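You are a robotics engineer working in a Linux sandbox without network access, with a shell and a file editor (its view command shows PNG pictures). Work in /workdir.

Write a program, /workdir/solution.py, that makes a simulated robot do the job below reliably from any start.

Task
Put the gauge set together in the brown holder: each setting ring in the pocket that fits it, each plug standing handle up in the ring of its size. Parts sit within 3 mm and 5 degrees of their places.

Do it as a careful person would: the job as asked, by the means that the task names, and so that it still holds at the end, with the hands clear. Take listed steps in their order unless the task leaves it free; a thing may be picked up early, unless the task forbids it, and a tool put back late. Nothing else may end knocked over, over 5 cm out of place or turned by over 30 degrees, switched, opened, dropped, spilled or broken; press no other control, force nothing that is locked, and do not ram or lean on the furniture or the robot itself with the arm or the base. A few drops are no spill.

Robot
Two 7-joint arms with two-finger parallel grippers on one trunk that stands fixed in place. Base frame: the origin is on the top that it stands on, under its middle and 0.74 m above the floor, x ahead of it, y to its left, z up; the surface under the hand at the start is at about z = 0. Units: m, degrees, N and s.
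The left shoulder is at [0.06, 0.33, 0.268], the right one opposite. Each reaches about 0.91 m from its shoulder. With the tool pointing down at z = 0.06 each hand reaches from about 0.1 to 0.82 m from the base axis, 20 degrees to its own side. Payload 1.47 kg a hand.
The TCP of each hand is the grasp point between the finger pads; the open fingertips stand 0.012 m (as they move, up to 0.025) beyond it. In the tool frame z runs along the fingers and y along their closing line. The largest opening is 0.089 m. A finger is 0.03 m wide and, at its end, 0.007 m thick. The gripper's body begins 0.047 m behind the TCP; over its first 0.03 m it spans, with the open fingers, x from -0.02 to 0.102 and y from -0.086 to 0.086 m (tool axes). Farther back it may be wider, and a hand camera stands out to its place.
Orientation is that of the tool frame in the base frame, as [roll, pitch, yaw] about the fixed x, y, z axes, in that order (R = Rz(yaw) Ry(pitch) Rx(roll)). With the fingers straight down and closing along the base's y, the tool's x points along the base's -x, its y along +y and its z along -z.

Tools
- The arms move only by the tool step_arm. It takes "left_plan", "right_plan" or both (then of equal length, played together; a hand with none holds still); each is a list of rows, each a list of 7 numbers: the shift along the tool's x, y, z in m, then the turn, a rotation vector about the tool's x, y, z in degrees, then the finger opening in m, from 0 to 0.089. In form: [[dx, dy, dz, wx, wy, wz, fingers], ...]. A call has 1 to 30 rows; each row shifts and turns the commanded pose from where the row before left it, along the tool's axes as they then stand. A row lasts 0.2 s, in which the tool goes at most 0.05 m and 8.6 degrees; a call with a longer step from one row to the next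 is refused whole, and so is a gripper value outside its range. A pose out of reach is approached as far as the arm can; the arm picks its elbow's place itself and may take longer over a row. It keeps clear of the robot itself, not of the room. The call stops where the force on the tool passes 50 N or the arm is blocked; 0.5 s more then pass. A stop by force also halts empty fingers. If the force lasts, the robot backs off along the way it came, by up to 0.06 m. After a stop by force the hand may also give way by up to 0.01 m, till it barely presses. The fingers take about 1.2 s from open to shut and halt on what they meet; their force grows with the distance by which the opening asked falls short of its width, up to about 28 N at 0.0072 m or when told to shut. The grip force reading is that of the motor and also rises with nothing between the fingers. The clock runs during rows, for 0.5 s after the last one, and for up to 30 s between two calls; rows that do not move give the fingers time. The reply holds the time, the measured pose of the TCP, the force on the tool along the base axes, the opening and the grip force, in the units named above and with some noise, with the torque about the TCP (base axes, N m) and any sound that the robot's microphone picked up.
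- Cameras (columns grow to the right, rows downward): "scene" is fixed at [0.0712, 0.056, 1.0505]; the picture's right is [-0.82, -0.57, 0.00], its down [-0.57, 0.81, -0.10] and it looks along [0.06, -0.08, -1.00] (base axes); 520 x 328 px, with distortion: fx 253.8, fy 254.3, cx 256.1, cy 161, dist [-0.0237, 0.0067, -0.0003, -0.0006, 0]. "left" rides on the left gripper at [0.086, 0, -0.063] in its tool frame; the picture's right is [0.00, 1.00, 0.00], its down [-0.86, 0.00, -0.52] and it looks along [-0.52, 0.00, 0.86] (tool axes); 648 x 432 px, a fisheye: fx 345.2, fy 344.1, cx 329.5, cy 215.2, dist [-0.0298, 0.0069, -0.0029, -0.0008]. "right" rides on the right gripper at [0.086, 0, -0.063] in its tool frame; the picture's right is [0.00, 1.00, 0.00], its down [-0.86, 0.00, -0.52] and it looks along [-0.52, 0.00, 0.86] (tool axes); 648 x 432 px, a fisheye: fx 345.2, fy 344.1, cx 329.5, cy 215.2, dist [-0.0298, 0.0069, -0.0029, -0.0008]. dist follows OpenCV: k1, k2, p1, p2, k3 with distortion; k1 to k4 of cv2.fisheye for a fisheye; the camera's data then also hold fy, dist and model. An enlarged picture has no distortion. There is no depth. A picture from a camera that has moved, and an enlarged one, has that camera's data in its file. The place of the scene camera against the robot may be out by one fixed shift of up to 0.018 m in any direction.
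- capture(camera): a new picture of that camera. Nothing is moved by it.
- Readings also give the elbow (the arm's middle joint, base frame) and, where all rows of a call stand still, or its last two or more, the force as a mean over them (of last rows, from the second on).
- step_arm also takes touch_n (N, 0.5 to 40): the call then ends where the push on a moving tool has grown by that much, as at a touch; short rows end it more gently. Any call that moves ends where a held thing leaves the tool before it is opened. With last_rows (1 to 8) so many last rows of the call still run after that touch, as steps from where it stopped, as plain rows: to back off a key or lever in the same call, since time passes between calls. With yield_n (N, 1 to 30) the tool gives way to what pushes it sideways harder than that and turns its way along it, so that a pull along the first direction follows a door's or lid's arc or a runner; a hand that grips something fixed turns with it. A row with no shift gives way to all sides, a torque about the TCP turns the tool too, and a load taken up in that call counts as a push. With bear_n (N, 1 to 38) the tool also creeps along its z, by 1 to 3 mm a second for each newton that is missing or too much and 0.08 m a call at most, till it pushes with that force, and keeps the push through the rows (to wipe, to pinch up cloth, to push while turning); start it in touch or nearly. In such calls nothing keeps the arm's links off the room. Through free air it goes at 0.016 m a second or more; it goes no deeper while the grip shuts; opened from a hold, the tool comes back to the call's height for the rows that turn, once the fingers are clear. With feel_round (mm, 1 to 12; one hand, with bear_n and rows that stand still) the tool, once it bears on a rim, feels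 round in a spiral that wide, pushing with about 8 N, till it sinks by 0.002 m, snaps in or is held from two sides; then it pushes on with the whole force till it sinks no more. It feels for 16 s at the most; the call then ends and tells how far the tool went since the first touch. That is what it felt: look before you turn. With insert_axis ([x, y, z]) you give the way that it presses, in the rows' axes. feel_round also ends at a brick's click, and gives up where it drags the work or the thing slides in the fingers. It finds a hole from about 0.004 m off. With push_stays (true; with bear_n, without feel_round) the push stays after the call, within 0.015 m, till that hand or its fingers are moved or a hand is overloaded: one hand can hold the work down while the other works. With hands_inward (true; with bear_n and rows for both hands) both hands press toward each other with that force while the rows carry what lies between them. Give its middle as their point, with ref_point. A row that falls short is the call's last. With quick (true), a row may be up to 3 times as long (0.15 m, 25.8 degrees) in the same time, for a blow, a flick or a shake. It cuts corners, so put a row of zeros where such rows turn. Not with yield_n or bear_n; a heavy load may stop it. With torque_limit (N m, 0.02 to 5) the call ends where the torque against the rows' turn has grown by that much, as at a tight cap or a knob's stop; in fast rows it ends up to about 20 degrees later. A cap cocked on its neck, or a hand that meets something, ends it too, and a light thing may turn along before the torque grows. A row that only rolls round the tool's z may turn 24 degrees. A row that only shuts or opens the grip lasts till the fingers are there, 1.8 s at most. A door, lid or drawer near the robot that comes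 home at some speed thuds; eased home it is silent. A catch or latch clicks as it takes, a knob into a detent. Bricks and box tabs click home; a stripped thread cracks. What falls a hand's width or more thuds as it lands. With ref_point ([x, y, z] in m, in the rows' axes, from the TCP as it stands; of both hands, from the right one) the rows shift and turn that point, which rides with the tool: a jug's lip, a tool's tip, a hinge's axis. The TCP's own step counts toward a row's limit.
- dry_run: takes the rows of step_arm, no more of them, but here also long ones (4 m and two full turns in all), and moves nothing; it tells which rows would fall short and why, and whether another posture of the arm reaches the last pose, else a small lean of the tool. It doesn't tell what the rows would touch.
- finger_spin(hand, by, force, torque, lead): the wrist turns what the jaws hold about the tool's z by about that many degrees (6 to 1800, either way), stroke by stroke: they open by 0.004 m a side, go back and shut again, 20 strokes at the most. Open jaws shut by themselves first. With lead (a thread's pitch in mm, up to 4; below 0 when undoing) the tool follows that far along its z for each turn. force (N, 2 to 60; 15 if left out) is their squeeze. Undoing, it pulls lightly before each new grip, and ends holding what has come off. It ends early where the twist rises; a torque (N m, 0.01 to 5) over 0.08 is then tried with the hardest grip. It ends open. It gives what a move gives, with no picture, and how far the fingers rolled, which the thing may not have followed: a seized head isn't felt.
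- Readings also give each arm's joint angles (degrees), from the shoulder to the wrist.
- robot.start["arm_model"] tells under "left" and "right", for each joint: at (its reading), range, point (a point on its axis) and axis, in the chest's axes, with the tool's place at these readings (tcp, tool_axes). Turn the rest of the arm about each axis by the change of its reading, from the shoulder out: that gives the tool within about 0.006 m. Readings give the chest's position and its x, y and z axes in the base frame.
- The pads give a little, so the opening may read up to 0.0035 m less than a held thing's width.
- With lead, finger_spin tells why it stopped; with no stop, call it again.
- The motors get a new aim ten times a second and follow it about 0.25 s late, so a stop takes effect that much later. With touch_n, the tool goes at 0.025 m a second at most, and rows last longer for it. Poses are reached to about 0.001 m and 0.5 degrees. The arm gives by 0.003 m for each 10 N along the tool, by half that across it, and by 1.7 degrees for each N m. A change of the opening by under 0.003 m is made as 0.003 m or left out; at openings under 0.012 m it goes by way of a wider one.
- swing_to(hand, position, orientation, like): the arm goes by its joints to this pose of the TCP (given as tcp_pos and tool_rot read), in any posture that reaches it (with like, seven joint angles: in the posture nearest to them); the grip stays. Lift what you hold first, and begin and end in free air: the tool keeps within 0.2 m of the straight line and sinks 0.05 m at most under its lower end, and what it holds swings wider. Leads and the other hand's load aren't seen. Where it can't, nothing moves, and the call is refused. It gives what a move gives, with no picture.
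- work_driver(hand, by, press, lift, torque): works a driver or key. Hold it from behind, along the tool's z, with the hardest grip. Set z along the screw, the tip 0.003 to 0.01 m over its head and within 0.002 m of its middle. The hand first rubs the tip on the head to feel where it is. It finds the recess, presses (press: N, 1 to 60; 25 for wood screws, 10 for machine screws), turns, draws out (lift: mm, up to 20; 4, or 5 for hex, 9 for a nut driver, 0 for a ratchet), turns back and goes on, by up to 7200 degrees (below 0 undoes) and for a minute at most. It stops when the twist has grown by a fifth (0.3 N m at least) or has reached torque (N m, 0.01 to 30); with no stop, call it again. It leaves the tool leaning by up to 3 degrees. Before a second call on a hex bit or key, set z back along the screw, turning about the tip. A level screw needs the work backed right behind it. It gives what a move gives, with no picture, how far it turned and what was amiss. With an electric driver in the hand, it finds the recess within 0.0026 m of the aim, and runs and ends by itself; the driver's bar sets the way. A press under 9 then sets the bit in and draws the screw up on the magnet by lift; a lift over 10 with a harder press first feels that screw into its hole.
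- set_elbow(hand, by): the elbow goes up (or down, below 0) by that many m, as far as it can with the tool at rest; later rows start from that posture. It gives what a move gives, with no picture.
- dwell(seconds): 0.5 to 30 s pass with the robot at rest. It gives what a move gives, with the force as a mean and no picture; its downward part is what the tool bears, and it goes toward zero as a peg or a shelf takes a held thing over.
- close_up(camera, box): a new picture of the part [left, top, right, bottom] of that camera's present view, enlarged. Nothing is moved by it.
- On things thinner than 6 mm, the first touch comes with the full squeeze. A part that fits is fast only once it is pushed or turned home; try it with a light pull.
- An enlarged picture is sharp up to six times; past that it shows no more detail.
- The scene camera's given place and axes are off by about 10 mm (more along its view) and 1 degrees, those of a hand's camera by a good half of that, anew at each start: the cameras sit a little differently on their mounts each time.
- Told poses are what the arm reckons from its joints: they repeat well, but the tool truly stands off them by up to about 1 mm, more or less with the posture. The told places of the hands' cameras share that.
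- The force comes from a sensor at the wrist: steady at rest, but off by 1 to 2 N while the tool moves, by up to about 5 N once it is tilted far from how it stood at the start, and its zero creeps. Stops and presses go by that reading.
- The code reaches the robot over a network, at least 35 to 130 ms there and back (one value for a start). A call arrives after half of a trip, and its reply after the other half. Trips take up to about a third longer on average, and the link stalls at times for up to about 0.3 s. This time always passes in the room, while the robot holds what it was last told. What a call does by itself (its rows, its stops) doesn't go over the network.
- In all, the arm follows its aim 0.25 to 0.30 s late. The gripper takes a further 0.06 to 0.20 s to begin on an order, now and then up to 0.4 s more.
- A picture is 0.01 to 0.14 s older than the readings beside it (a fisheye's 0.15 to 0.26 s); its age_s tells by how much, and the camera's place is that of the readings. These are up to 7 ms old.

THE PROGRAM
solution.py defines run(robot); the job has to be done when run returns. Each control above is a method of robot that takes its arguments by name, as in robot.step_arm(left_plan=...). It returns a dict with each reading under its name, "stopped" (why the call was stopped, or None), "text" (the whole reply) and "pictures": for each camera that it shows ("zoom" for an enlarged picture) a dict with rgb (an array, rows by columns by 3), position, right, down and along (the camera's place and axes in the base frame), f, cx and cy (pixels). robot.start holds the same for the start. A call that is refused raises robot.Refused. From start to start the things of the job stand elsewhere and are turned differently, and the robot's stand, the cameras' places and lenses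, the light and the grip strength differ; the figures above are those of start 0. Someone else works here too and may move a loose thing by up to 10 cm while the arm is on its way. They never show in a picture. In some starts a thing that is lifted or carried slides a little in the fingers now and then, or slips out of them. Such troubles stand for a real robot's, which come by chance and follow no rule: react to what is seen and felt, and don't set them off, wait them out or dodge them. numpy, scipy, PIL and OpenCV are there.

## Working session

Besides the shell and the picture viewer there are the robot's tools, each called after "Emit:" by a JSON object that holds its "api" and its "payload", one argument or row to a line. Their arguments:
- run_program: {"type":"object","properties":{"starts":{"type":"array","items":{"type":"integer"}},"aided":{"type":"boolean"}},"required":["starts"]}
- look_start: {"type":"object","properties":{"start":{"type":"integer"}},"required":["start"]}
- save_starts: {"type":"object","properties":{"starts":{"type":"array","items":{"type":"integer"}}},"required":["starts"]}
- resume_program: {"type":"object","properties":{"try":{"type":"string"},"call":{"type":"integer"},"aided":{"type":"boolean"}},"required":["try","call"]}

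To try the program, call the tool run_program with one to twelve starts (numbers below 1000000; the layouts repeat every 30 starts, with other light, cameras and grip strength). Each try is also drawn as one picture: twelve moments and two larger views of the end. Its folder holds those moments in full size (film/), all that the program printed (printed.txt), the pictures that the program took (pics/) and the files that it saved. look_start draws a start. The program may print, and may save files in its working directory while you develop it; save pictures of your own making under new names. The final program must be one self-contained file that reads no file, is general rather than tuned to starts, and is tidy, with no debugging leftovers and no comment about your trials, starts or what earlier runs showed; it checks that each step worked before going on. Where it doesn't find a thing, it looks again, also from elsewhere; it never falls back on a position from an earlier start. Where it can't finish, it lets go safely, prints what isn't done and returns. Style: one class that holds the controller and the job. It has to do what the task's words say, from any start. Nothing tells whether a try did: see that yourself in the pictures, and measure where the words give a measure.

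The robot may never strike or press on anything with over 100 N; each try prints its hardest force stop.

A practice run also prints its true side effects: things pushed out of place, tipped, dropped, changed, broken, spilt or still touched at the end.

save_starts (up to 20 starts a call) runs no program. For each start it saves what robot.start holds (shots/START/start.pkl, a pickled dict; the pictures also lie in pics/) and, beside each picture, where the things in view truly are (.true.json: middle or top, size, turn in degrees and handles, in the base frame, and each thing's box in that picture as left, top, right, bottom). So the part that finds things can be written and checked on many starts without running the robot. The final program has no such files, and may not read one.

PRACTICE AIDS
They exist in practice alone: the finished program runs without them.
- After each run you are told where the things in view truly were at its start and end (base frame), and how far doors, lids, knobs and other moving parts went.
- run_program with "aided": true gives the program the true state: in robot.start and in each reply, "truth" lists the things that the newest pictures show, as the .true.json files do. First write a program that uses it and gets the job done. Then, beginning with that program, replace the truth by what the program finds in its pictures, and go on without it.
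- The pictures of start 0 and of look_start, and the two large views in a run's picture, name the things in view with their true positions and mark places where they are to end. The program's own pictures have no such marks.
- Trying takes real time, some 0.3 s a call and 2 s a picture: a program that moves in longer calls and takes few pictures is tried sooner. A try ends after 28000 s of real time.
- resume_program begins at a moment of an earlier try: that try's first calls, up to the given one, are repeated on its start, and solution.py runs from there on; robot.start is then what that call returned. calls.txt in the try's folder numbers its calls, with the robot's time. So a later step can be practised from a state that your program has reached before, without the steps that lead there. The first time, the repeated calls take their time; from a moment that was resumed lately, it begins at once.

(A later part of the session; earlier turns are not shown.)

View /workdir/runs/028_start304/film.png

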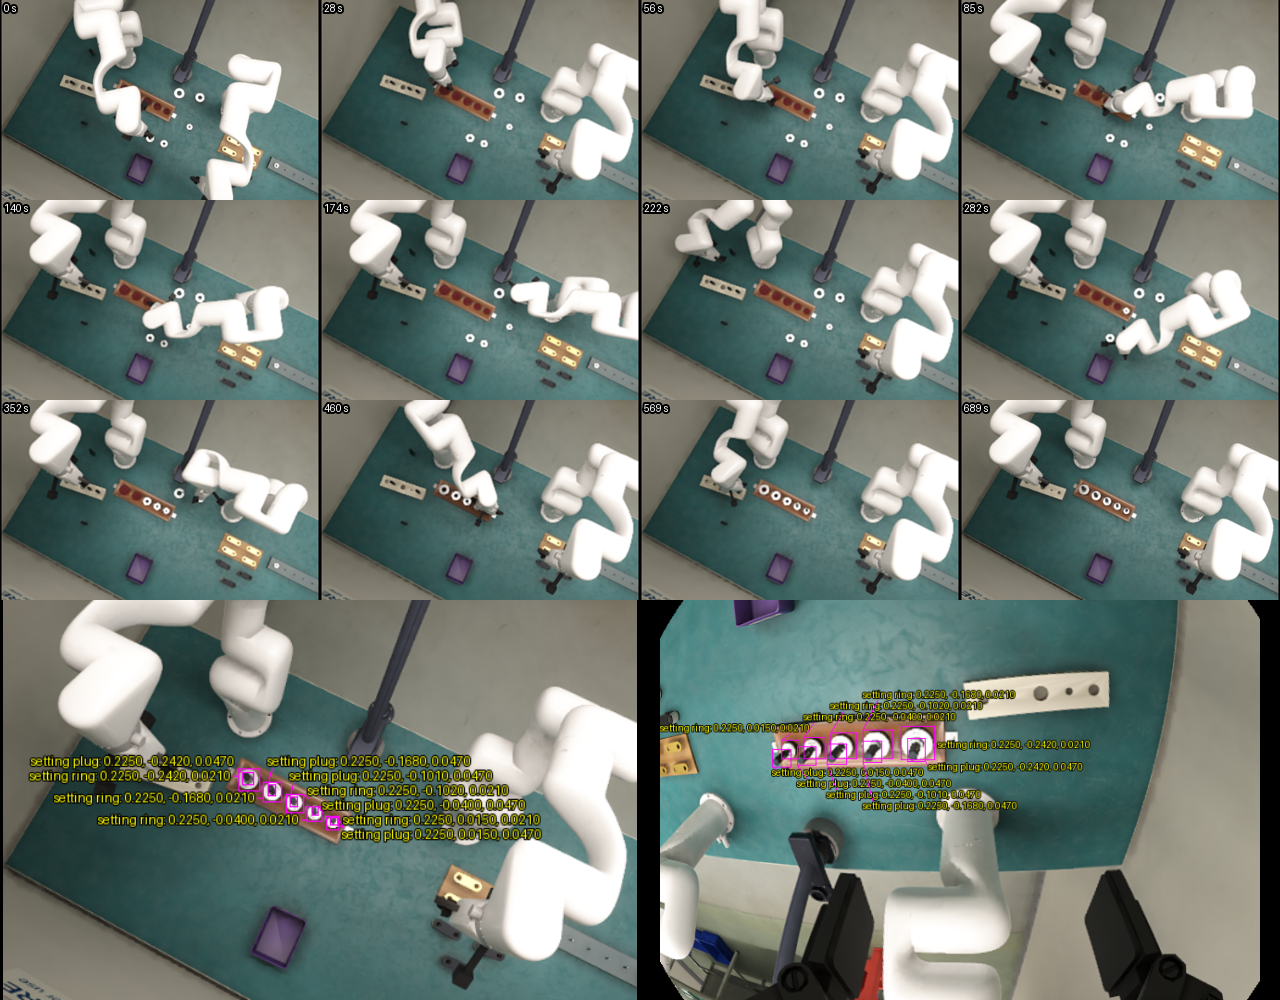

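Emit:
{"api": "run_program", "payload": {
  "starts": [310,311,312,313,314,315,316,317,318,319]
}}

```text
start 310: the program ran to its end; ended at 659 s after 489 calls; force stops 0; side effects: none; picture: runs/029_start310/film.png
truly, at the start (base frame, m): setting ring middle [0.321, 0.022, 0.009], turned -115.0 degrees; setting plug middle [0.176, -0.434, 0.043], turned -88.0 degrees; setting ring middle [0.237, 0.134, 0.009], turned 75.0 degrees; setting plug middle [0.179, -0.534, 0.043], turned -88.0 degrees; setting ring middle [0.329, -0.179, 0.009], turned -50.0 degrees; setting plug middle [0.175, -0.388, 0.043], turned -88.0 degrees; setting ring middle [0.252, 0.208, 0.009], turned -160.0 degrees; setting plug middle [0.26, -0.226, 0.035], turned -121.0 degrees; setting ring middle [0.313, -0.086, 0.009], turned -48.0 degrees; setting plug middle [0.425, -0.447, 0.035], turned 141.0 degrees; stock tub middle [0.5, 0.025, 0.03], turned -87.0 degrees; inner link middle [0.29, 0.4, 0.015], turned -94.0 degrees; inner link middle [0.36, 0.46, 0.015], turned -88.0 degrees; outer plate middle [0.215, 0.399, 0.022], turned -90.0 degrees; outer plate middle [0.155, 0.399, 0.022], turned -90.0 degrees; inner link middle [0.29, 0.52, 0.015], turned -87.0 degrees
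truly, at the end (base frame, m): setting ring middle [0.175, 0.014, 0.021], turned -98.0 degrees; setting plug middle [0.175, 0.014, 0.047], turned -166.0 degrees; setting ring middle [0.175, -0.041, 0.021], turned 78.0 degrees; setting plug middle [0.175, -0.041, 0.047], turned 30.0 degrees; setting ring middle [0.175, -0.102, 0.021], turned -18.0 degrees; setting plug middle [0.175, -0.102, 0.047], turned 1.0 degrees; setting ring middle [0.175, -0.169, 0.021], turned -175.0 degrees; setting plug middle [0.175, -0.169, 0.047], turned -120.0 degrees; setting ring middle [0.176, -0.242, 0.021], turned -77.0 degrees; setting plug middle [0.176, -0.242, 0.047], turned 119.0 degrees
All rings and plugs are in place.

start 311: the program ran to its end; ended at 677 s after 504 calls; force stops 0; side effects: none; picture: runs/029_start311/film.png
truly, at the start (base frame, m): setting ring middle [0.332, 0.253, 0.009], turned 42.0 degrees; setting plug middle [0.242, -0.473, 0.043], turned -103.0 degrees; setting ring middle [0.475, -0.219, 0.009], turned 168.0 degrees; setting plug middle [0.219, -0.571, 0.043], turned -103.0 degrees; setting ring middle [0.152, 0.048, 0.009], turned -101.0 degrees; setting plug middle [0.252, -0.429, 0.043], turned -103.0 degrees; setting ring middle [0.409, -0.061, 0.009], turned -85.0 degrees; setting plug middle [0.312, -0.333, 0.035], turned -80.0 degrees; setting ring middle [0.376, 0.084, 0.009], turned -60.0 degrees; setting plug middle [0.382, -0.534, 0.035], turned 150.0 degrees; inner link middle [0.34, 0.35, 0.015], turned -94.0 degrees; outer plate middle [0.265, 0.349, 0.022], turned -90.0 degrees; inner link middle [0.41, 0.41, 0.015], turned -88.0 degrees; stock tub middle [0.55, -0.025, 0.03], turned -87.0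 degrees; outer plate middle [0.205, 0.349, 0.022], turned -90.0 degrees; inner link middle [0.34, 0.47, 0.015], turned -87.0 degrees
truly, at the end (base frame, m): setting ring middle [0.225, -0.036, 0.021], turned -3.0 degrees; setting plug middle [0.225, -0.036, 0.047], turned -15.0 degrees; setting ring middle [0.225, -0.091, 0.021], turned -147.0 degrees; setting plug middle [0.225, -0.091, 0.047], turned -15.0 degrees; setting ring middle [0.226, -0.151, 0.021], turned -116.0 degrees; setting plug middle [0.226, -0.151, 0.047], turned -30.0 degrees; setting ring middle [0.226, -0.219, 0.021], turned -133.0 degrees; setting plug middle [0.226, -0.219, 0.047], turned -90.0 degrees; setting ring middle [0.225, -0.293, 0.021], turned -85.0 degrees; setting plug middle [0.225, -0.292, 0.047], turned -165.0 degrees
Trouble with the 20 mm ring: it is no longer where it was.
All rings and plugs are in place.

start 312: the program ran to its end; ended at 600 s after 462 calls; force stops 0; side effects: none; picture: runs/029_start312/film.png
truly, at the start (base frame, m): setting ring middle [0.193, -0.245, 0.009], turned -5.0 degrees; setting plug middle [0.357, -0.464, 0.043], turned -96.0 degrees; setting ring middle [0.43, 0.188, 0.009], turned -137.0 degrees; setting plug middle [0.346, -0.563, 0.043], turned -96.0 degrees; setting ring middle [0.457, -0.164, 0.009], turned -87.0 degrees; setting plug middle [0.362, -0.418, 0.043], turned -96.0 degrees; setting ring middle [0.152, 0.046, 0.009], turned -27.0 degrees; setting plug middle [0.359, -0.302, 0.035], turned 60.0 degrees; setting ring middle [0.261, 0.187, 0.009], turned -103.0 degrees; setting plug middle [0.508, -0.311, 0.035], turned 88.0 degrees; outer plate middle [0.315, 0.349, 0.022],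 turned -90.0 degrees; inner link middle [0.39, 0.35, 0.015], turned -94.0 degrees; stock tub middle [0.6, -0.025, 0.03], turned -87.0 degrees; outer plate middle [0.255, 0.349, 0.022], turned -90.0 degrees
truly, at the end (base frame, m): setting ring middle [0.275, -0.037, 0.021], turned 25.0 degrees; setting plug middle [0.275, -0.037, 0.047], turned -15.0 degrees; setting ring middle [0.275, -0.091, 0.021], turned 148.0 degrees; setting plug middle [0.275, -0.09, 0.047], turned 14.0 degrees; setting ring middle [0.275, -0.152, 0.021], turned -101.0 degrees; setting plug middle [0.275, -0.152, 0.047], turned -61.0 degrees; setting ring middle [0.276, -0.219, 0.021], turned -28.0 degrees; setting plug middle [0.276, -0.219, 0.047], turned 75.0 degrees; setting ring middle [0.276, -0.292, 0.021], turned -164.0 degrees; setting plug middle [0.276, -0.292, 0.047], turned 91.0 degrees; outer plate middle [0.315, 0.349, 0.022], turned -90.0 degrees
All rings and plugs are in place.

start 313: the program ran to its end; ended at 628 s after 471 calls; force stops 0; side effects: none; picture: runs/029_start313/film.png
truly, at the start (base frame, m): setting ring middle [0.375, -0.058, 0.009], turned -83.0 degrees; setting plug middle [0.373, -0.406, 0.043], turned -100.0 degrees; setting ring middle [0.403, -0.152, 0.009], turned 80.0 degrees; setting plug middle [0.356, -0.505, 0.043], turned -100.0 degrees; setting ring middle [0.331, 0.077, 0.009], turned -3.0 degrees; setting plug middle [0.381, -0.361, 0.043], turned -100.0 degrees; setting ring middle [0.129, 0.215, 0.009], turned -3.0 degrees; setting plug middle [0.493, -0.497, 0.035], turned -173.0 degrees; setting ring middle [0.112, 0.06, 0.009], turned 24.0 degrees; setting plug middle [0.475, -0.281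, 0.035], turned -138.0 degrees; inner link middle [0.39, 0.35, 0.015], turned -94.0 degrees; outer plate middle [0.315, 0.349, 0.022], turned -90.0 degrees; inner link middle [0.46, 0.41, 0.015], turned -88.0 degrees; outer plate middle [0.255, 0.349, 0.022], turned -90.0 degrees; gauge stand middle [0.364, -0.455, 0.012], turned -100.0 degrees; inner link middle [0.39, 0.47, 0.015], turned -87.0 degrees
truly, at the end (base frame, m): setting ring middle [0.276, -0.035, 0.021], turned -66.0 degrees; setting plug middle [0.276, -0.035, 0.047], turned -14.0 degrees; setting ring middle [0.275, -0.091, 0.021], turned 111.0 degrees; setting plug middle [0.275, -0.091, 0.047], turned -75.0 degrees; setting ring middle [0.276, -0.152, 0.021], turned -18.0 degrees; setting plug middle [0.276, -0.152, 0.047], turned -60.0 degrees; setting ring middle [0.276, -0.219, 0.021], turned -32.0 degrees; setting plug middle [0.276, -0.219, 0.047], turned -134.0 degrees; setting ring middle [0.275, -0.292, 0.021], turned -39.0 degrees; setting plug middle [0.275, -0.292, 0.047], turned -135.0 degrees
All rings and plugs are in place.

start 314: the program ran to its end; ended at 4 s after 1 calls; force stops 0; side effects: none; picture: runs/029_start314/film.png
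truly, at the start (base frame, m): setting ring middle [0.385, 0.31, 0.009], turned -55.0 degrees; setting plug middle [0.321, -0.377, 0.043], turned -88.0 degrees; setting ring middle [0.326, 0.286, 0.009], turned -87.0 degrees; setting plug middle [0.324, -0.477, 0.043], turned -88.0 degrees; setting ring middle [0.234, 0.315, 0.009], turned 96.0 degrees; setting plug middle [0.32, -0.331, 0.043], turned -88.0 degrees; setting ring middle [0.154, 0.165, 0.009], turned -80.0 degrees; setting plug middle [0.522, -0.244, 0.035], turned -97.0 degrees; setting ring middle [0.362, 0.186, 0.009], turned 3.0 degrees; setting plug middle [0.394, -0.105, 0.035], turned 63.0 degrees; outer plate middle [0.315, 0.561, 0.022], turned -90.0 degrees; inner link middle [0.39, 0.57, 0.015], turned -87.0 degrees; outer plate middle [0.315, 0.449, 0.022], turned -90.0 degrees; inner link middle [0.39, 0.45, 0.015], turned -94.0 degrees; outer plate middle [0.255, 0.561, 0.022], turned -90.0 degrees; inner link middle [0.46, 0.51, 0.015], turned -88.0 degrees
truly, at the end (base frame, m): setting ring middle [0.385, 0.31, 0.009], turned -55.0 degrees; setting plug middle [0.321, -0.377, 0.043], turned -88.0 degrees; setting ring middle [0.326, 0.286, 0.009], turned -87.0 degrees; setting plug middle [0.324, -0.477, 0.043], turned -88.0 degrees; setting ring middle [0.234, 0.315, 0.009], turned 96.0 degrees; setting plug middle [0.32, -0.331, 0.043], turned -88.0 degrees; setting ring middle [0.154, 0.165, 0.009], turned -80.0 degrees; setting plug middle [0.522, -0.244, 0.035], turned -97.0 degrees; setting ring middle [0.362, 0.186, 0.009], turned 3.0 degrees; setting plug middle [0.394, -0.105, 0.035], turned 63.0 degrees; outer plate middle [0.315, 0.561, 0.022], turned -90.0 degrees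; inner link middle [0.39, 0.57, 0.015], turned -87.0 degrees; outer plate middle [0.315, 0.449, 0.022], turned -90.0 degrees; inner link middle [0.39, 0.45, 0.015], turned -94.0 degrees; outer plate middle [0.255, 0.561, 0.022], turned -90.0 degrees; inner link middle [0.46, 0.51, 0.015], turned -88.0 degrees
Trouble with the survey: the left hand found no way to its side.
Trouble with the survey: the left hand found no way to its side.
Trouble with the left hand: the left hand found no way to its side.
Not in place: the 8 mm ring, the 12 mm ring, the 16 mm ring, the 20 mm ring, the 25 mm ring, the 8 mm plug, the 12 mm plug, the 16 mm plug, the 20 mm plug, the 25 mm plug.

start 315: the program ran to its end; ended at 696 s after 522 calls; force stops 0; side effects: none; picture: runs/029_start315/film.png
truly, at the start (base frame, m): setting ring middle [0.38, 0.33, 0.009], turned 148.0 degrees; setting plug middle [0.254, -0.259, 0.043], turned -78.0 degrees; setting ring middle [0.3, 0.295, 0.009], turned 92.0 degrees; setting plug middle [0.275, -0.357, 0.043], turned -78.0 degrees; setting ring middle [0.058, 0.213, 0.009], turned 60.0 degrees; setting plug middle [0.244, -0.214, 0.043], turned -78.0 degrees; setting ring middle [0.322, 0.407, 0.009], turned -117.0 degrees; setting plug middle [0.358, -0.075, 0.035], turned 74.0 degrees; setting ring middle [0.34, 0.194, 0.009], turned -81.0 degrees; setting plug middle [0.315, -0.135, 0.035], turned 88.0 degrees; inner link middle [0.34, 0.55, 0.015], turned -94.0 degrees; inner link middle [0.41, 0.61, 0.015], turned -88.0 degrees; outer plate middle [0.265, 0.549, 0.022], turned -90.0 degrees; inner link middle [0.34, 0.67, 0.015], turned -87.0 degrees; outer plate middle [0.205, 0.549, 0.022], turned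 -90.0 degrees; outer plate middle [0.265, 0.661, 0.022], turned -90.0 degrees
truly, at the end (base frame, m): setting ring middle [0.225, 0.165, 0.021], turned 88.0 degrees; setting plug middle [0.225, 0.165, 0.047], turned -30.0 degrees; setting ring middle [0.225, 0.109, 0.021], turned 33.0 degrees; setting plug middle [0.225, 0.109, 0.047], turned 15.0 degrees; setting ring middle [0.225, 0.047, 0.021], turned -135.0 degrees; setting plug middle [0.225, 0.047, 0.047], turned -75.0 degrees; setting ring middle [0.225, -0.019, 0.021], turned 168.0 degrees; setting plug middle [0.225, -0.019, 0.047], turned 75.0 degrees; setting ring middle [0.225, -0.092, 0.021], turned -110.0 degrees; setting plug middle [0.225, -0.092, 0.047], turned 76.0 degrees
Trouble with the 8 mm ring: the left hand did not arrive: stopped in row 6 (left hand): the held thing left the tool; the commanded pose is now the measured one.
All rings and plugs are in place.

start 316: the program ran to its end; ended at 597 s after 470 calls; force stops 0; side effects: none; picture: runs/029_start316/film.png
truly, at the start (base frame, m): setting ring middle [0.148, 0.177, 0.009], turned -127.0 degrees; setting plug middle [0.287, -0.442, 0.043], turned -92.0 degrees; setting ring middle [0.189, 0.242, 0.009], turned -43.0 degrees; setting plug middle [0.284, -0.542, 0.043], turned -92.0 degrees; setting ring middle [0.413, -0.23, 0.009], turned 19.0 degrees; setting plug middle [0.288, -0.396, 0.043], turned -92.0 degrees; setting ring middle [0.138, 0.006, 0.009], turned -171.0 degrees; setting plug middle [0.487, -0.55, 0.035], turned 176.0 degrees; setting ring middle [0.308, 0.141, 0.009], turned 107.0 degrees; setting plug middle [0.352, -0.43, 0.035], turned -9.0 degrees; inner link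 middle [0.39, 0.35, 0.015], turned -94.0 degrees; outer plate middle [0.315, 0.349, 0.022], turned -90.0 degrees; inner link middle [0.46, 0.41, 0.015], turned -88.0 degrees; outer plate middle [0.255, 0.349, 0.022], turned -90.0 degrees; inner link middle [0.39, 0.47, 0.015], turned -87.0 degrees; plate rest middle [0.285, 0.405, 0.01], turned -90.0 degrees
truly, at the end (base frame, m): setting ring middle [0.274, -0.035, 0.021], turned -112.0 degrees; setting plug middle [0.274, -0.035, 0.047], turned -29.0 degrees; setting ring middle [0.275, -0.09, 0.021], turned -57.0 degrees; setting plug middle [0.275, -0.09, 0.047], turned -15.0 degrees; setting ring middle [0.275, -0.151, 0.021], turned 34.0 degrees; setting plug middle [0.275, -0.152, 0.047], turned -15.0 degrees; setting ring middle [0.275, -0.219, 0.021], turned 148.0 degrees; setting plug middle [0.274, -0.219, 0.047], turned -120.0 degrees; setting ring middle [0.275, -0.291, 0.021], turned 63.0 degrees; setting plug middle [0.275, -0.291, 0.047], turned 30.0 degrees
All rings and plugs are in place.

start 317: the program ran to its end; ended at 601 s after 449 calls; force stops 0; side effects: none; picture: runs/029_start317/film.png
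truly, at the start (base frame, m): setting ring middle [0.179, -0.128, 0.009], turned -92.0 degrees; setting plug middle [0.51, -0.289, 0.043], turned -97.0 degrees; setting ring middle [0.419, -0.114, 0.009], turned -39.0 degrees; setting plug middle [0.499, -0.389, 0.043], turned -97.0 degrees; setting ring middle [0.387, 0.111, 0.009], turned 1.0 degrees; setting plug middle [0.516, -0.244, 0.043], turned -97.0 degrees; setting ring middle [0.407, -0.015, 0.009], turned 92.0 degrees; setting plug middle [0.287, -0.52, 0.035], turned -95.0 degrees; setting ring middle [0.337, 0.18, 0.009], turned -93.0 degrees; setting plug middle [0.196, -0.487, 0.035], turned -156.0 degrees; gauge stand middle [0.505, -0.339, 0.012], turned -97.0 degrees; stock tub middle [0.6, -0.025, 0.03], turned -87.0 degrees; inner link middle [0.39, 0.35, 0.015], turned -94.0 degrees; outer plate middle [0.315, 0.349, 0.022], turned -90.0 degrees; inner link middle [0.46, 0.41, 0.015], turned -88.0 degrees; outer plate middle [0.255, 0.349, 0.022], turned -90.0 degrees
truly, at the end (base frame, m): setting ring middle [0.275, -0.036, 0.021], turned -77.0 degrees; setting plug middle [0.275, -0.036, 0.047], turned -45.0 degrees; setting ring middle [0.276, -0.09, 0.021], turned -68.0 degrees; setting plug middle [0.276, -0.09, 0.047], turned -91.0 degrees; setting ring middle [0.275, -0.152, 0.021], turned -31.0 degrees; setting plug middle [0.275, -0.152, 0.047], turned -75.0 degrees; setting ring middle [0.275, -0.219, 0.021], turned 61.0 degrees; setting plug middle [0.275, -0.219, 0.047], turned -16.0 degrees; setting ring middle [0.276, -0.292, 0.021], turned -123.0 degrees; setting plug middle [0.276, -0.292, 0.047], turned -120.0 degrees
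All rings and plugs are in place.

start 318: the program ran to its end; ended at 650 s after 527 calls; force stops 0; side effects: none; picture: runs/029_start318/film.png
truly, at the start (base frame, m): setting ring middle [0.36, 0.082, 0.009], turned -46.0 degrees; setting plug middle [0.301, -0.453, 0.043], turned -78.0 degrees; setting ring middle [0.393, -0.169, 0.009], turned 144.0 degrees; setting plug middle [0.323, -0.551, 0.043], turned -78.0 degrees; setting ring middle [0.117, -0.046, 0.009], turned 2.0 degrees; setting plug middle [0.292, -0.408, 0.043], turned -78.0 degrees; setting ring middle [0.481, 0.055, 0.009], turned 90.0 degrees; setting plug middle [0.549, -0.387, 0.035], turned -56.0 degrees; setting ring middle [0.456, -0.08, 0.009], turned 126.0 degrees; setting plug middle [0.436, -0.292, 0.035], turned 2.0 degrees; stock tub middle [0.6, -0.025, 0.03], turned -87.0 degrees; outer plate middle [0.315, 0.349, 0.022], turned -90.0 degrees; inner link middle [0.39, 0.35, 0.015], turned -94.0 degrees; outer plate middle [0.255, 0.349, 0.022], turned -90.0 degrees
truly, at the end (base frame, m): setting ring middle [0.275, -0.036, 0.021], turned -47.0 degrees; setting plug middle [0.275, -0.036, 0.047], turned -15.0 degrees; setting ring middle [0.275, -0.091, 0.021], turned -170.0 degrees; setting plug middle [0.275, -0.091, 0.047], turned -15.0 degrees; setting ring middle [0.275, -0.153, 0.021], turned -30.0 degrees; setting plug middle [0.275, -0.153, 0.047], turned -14.0 degrees; setting ring middle [0.275, -0.219, 0.021], turned 44.0 degrees; setting plug middle [0.275, -0.219, 0.047], turned -30.0 degrees; setting ring middle [0.276, -0.292, 0.021], turned 67.0 degrees; setting plug middle [0.276, -0.292, 0.047], turned 0.0 degrees
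All rings and plugs are in place.

start 319: the program ran to its end; ended at 648 s after 471 calls; force stops 0; side effects: none; picture: runs/029_start319/film.png
truly, at the start (base frame, m): setting ring middle [0.312, 0.312, 0.009], turned 99.0 degrees; setting plug middle [0.283, -0.363, 0.043], turned -95.0 degrees; setting ring middle [0.131, 0.143, 0.009], turned -19.0 degrees; setting plug middle [0.274, -0.462, 0.043], turned -95.0 degrees; setting ring middle [0.434, -0.032, 0.009], turned 179.0 degrees; setting plug middle [0.288, -0.317, 0.043], turned -95.0 degrees; setting ring middle [0.485, 0.129, 0.009], turned -80.0 degrees; setting plug middle [0.435, -0.29, 0.035], turned -41.0 degrees; setting ring middle [0.376, 0.237, 0.009], turned -145.0 degrees; setting plug middle [0.375, -0.163, 0.035], turned 129.0 degrees; inner link middle [0.46, 0.51, 0.015], turned -88.0 degrees; inner link middle [0.39, 0.45, 0.015], turned -94.0 degrees; inner link middle [0.39, 0.57, 0.015], turned -87.0 degrees; outer plate middle [0.315, 0.449, 0.022], turned -90.0 degrees; outer plate middle [0.315, 0.561, 0.022], turned -90.0 degrees; plate rest middle [0.285, 0.505, 0.01], turned -90.0 degrees
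truly, at the end (base frame, m): setting ring middle [0.275, 0.064, 0.021], turned 53.0 degrees; setting plug middle [0.276, 0.064, 0.047], turned -15.0 degrees; setting ring middle [0.275, 0.009, 0.021], turned 85.0 degrees; setting plug middle [0.275, 0.009, 0.047], turned 15.0 degrees; setting ring middle [0.276, -0.052, 0.021], turned -167.0 degrees; setting plug middle [0.275, -0.052, 0.047], turned -45.0 degrees; setting ring middle [0.275, -0.118, 0.021], turned -127.0 degrees; setting plug middle [0.275, -0.118, 0.047], turned 1.0 degrees; setting ring middle [0.275, -0.191, 0.021], turned 140.0 degrees; setting plug middle [0.275, -0.191, 0.047], turned 135.0 degrees
All rings and plugs are in place.
```

```bash
cd /workdir; cat runs/029_start314/calls.txt; cat runs/029_start314/printed.txt; ls runs/029_start314 runs/029_start314/pics; grep -n "def " solution.py | sed -n 1,200p; cat mk.sh
```

```text
1 3.7 s swing_to
Trouble with the survey: the left hand found no way to its side.
Trouble with the survey: the left hand found no way to its side.
Trouble with the left hand: the left hand found no way to its side.
Not in place: the 8 mm ring, the 12 mm ring, the 16 mm ring, the 20 mm ring, the 25 mm ring, the 8 mm plug, the 12 mm plug, the 16 mm plug, the 20 mm plug, the 25 mm plug.
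runs/029_start314:
calls.txt
film
film.png
pics
printed.txt
solution.py

runs/029_start314/pics:
000_left.json
000_left.png
000_right.json
000_right.png
000_scene.json
000_scene.png
92:def changed(record, **fields):
96:def unit(v):
100:def turn(rotvec):
104:def rotvec_of(matrix):
108:def align(a, b):
115:def tilt_of(axes):
120:def is_lying(axis):
125:def yaw_of(direction):
129:def wrist_turn(posture):
134:def tool_axes(yaw, pitch=0.0):
139:def fingertip(opening):
144:def segment_distance(points, a, b):
150:def circle(count, start=0.0):
155:def project(view, points):
167:def rays(view, pixels):
178:def meet_level(view, directions, height):
184:def sample(image, pixels):
191:def feature(view, name):
207:def level_grid(xs, ys, height):
211:def find_steps(image, pixels, normals, reach):
223:def ring_edges(size):
232:def band_edges(size, eye):
243:def plug_edges(size, eye, held):
271:def edge_marks(view, kind, size, pose, held=False):
288:def best_shift(view, marks, scale, reach):
302:def fit_pose(view, kind, size, guesses, slack, reach, held=False):
316:    def posed(x):
320:    def misses(x):
349:def peaks(points, scores, least, spacing, most):
358:def places_of(view, mask, height):
365:def dark_places(view, height):
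373:def on_edge_seeds(view, size):
392:def seed_from(view, score, fit):
397:def ring_seeds(view, lost):
406:    def mean(low, high):
423:def plug_scores(view, middles, axis):
429:    def mean(name, places):
445:def plug_seeds(view, lost):
458:def seeds_in(view, kind, lost):
462:def plug_size_evidence(view, fit):
472:    def contrast(centres, outward):
482:def middle_of(kind, pose):
486:def pose_at(kind, middle, axes):
490:def squared(kind, pose):
496:def outline_of(kind, size, pose, margin=0.0):
503:def slid_to(view, points, height):
508:def headings_near(axis):
512:def lying_axes(axis):
518:def measure_ring(view, middle, axis, sizes, reach, floor=0.0):
520:    def best_fit(guesses, slack):
539:def lying_pose(view, size, middle, heading):
546:def measure_plug(view, middle, axis, size, reach):
548:    def upright_fit(place):
577:    def __init__(self, robot):
600:    def pose(self, hand):
604:    def joints(self, hand):
607:    def arm_model(self, hand):
617:    def forward(self, hand, q):
630:    def pose_of(self, hand, posture):
634:    def inverse(self, hand, positions, axes, seeds, steps=30):
651:    def clearances(self, hand, q):
669:    def parked_capsules(self, hand):
677:    def wall_gap(self, points):
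682:    def posture_cost(self, hand, q):
697:    def rank(self, hand, options, moving=True):
728:    def rows(self, hand, poses, step=0.04, degrees=8.0):
740:    def still(self, hand, count=1):
743:    def take_reply(self, hand, reply, aim):
752:    def move(self, hand, *poses, step=0.04, **options):
761:    def go(self, hand, *poses, **options):
767:    def press_down(self, hand, **options):
773:    def set_fingers(self, hand, opening):
779:    def dry_run(self, hand, poses, step=0.06, degrees=25.0):
785:    def in_reach(self, hand, *poses):
788:    def lowest_point(self, hand, axes):
795:    def rise(self, hand, height):
811:    def swing(self, hand, pose, posture):
822:    def swing_costs(self, hand, postures):
840:    def stopovers(self, hand, ends):
850:    def leave_other_arm(self, hand):
857:    def travel(self, hand, pose, posture):
878:    def visit(self, hand, options, tries=6):
889:    def park(self, hand):
896:    def hand_points(opening):
908:    def make_view(self, hand, picture):
921:    def apply_mount(view, mount):
926:    def finger_mask(self, view):
937:    def picture(self, hand):
940:    def close_up(self, hand, points):
952:    def aim_camera(self, hand, target, distance, yaws, pitch, costs):
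968:    def overview(self, hand):
974:    def chart(self, view):
988:    def scan(self, hand, attempt=0):
1001:    def felt_patches(view):
1014:    def find_pockets(self, views):
1026:    def pocket_rim(view, middle, radius, reach):
1048:    def calibrate(self, hand, views):
1070:        def residuals(x):
1087:    def heights(self, skip=None):
1100:    def footprint(part, margin):
1108:    def overlap(heights, points):
1116:    def part(self, kind, size):
1119:    def plug_places(self):
1122:    def is_known(self, seed):
1130:    def look_at(self, seed, others, avoid):
1150:    def inspect(self, seed, seeds, lost):
1186:    def identify(self, kind, views, least=0.8, lost=()):
1201:    def note_pose(self, part, pose):
1209:    def survey(self):
1228:    def lookouts(self, near):
1239:    def search(self, part):
1249:    def seat(self, part):
1253:    def grasps(part):
1276:    def grasp_pose(part, grasp):
1288:    def appraise(self, part, options):
1303:    def pick_options(self, part, grasps):
1315:    def place_options(self, part, grasp, grip, foot):
1323:    def seen_from(tool, pose):
1328:    def distrust(part, plan):
1338:    def plan_grasp(self, part):
1361:    def lifted(self, hand, pose, height):
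1365:    def measure(self, hand, part, pose, floor, reach):
1373:    def remeasure(self, hand, part):
1382:    def lose(part, place):
1385:    def holds(self, hand):
1389:    def reach_for(self, part):
1405:    def feel_down(self, plan, goal):
1415:    def pick(self, part):
1437:    def measure_grip(self, hand, view):
1442:        def best_fit(leans, slack):
1453:    def held_outline(self, hand, margin):
1457:    def upright_at(self, hand, foot):
1463:    def foot_height(self, hand):
1467:    def low_path(self, hand, option, bow):
1491:    def carry(self, hand, foot):
1508:    def sight_seat(self, hand, part):
1526:    def insert(self, hand, part):
1548:    def release(self, hand):
1558:    def sits(self, part, fit):
1564:    def confirm(self, part, hand=None):
1577:    def free_spot(self, near):
1584:    def put_down(self, hand, spot):
1592:    def set_aside(self, hand):
1600:    def assemble(self, part):
1614:    def recover(self, hand):
1626:    def let_go(self, hand):
1633:    def attempt(topic, step, *arguments):
1642:    def free_hands(self):
1649:    def name(part):
1652:    def next_part(self):
1657:    def final_check(self):
1664:    def run(self):
1678:def run(robot):
#!/bin/sh
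cd /workdir; cat dev/p1_head.py dev/p1b_vision.py dev/p2_motion.py dev/p3_job.py $1 > solution.py; python3 -c "import ast;ast.parse(open('solution.py').read())"; wc -l solution.py
```

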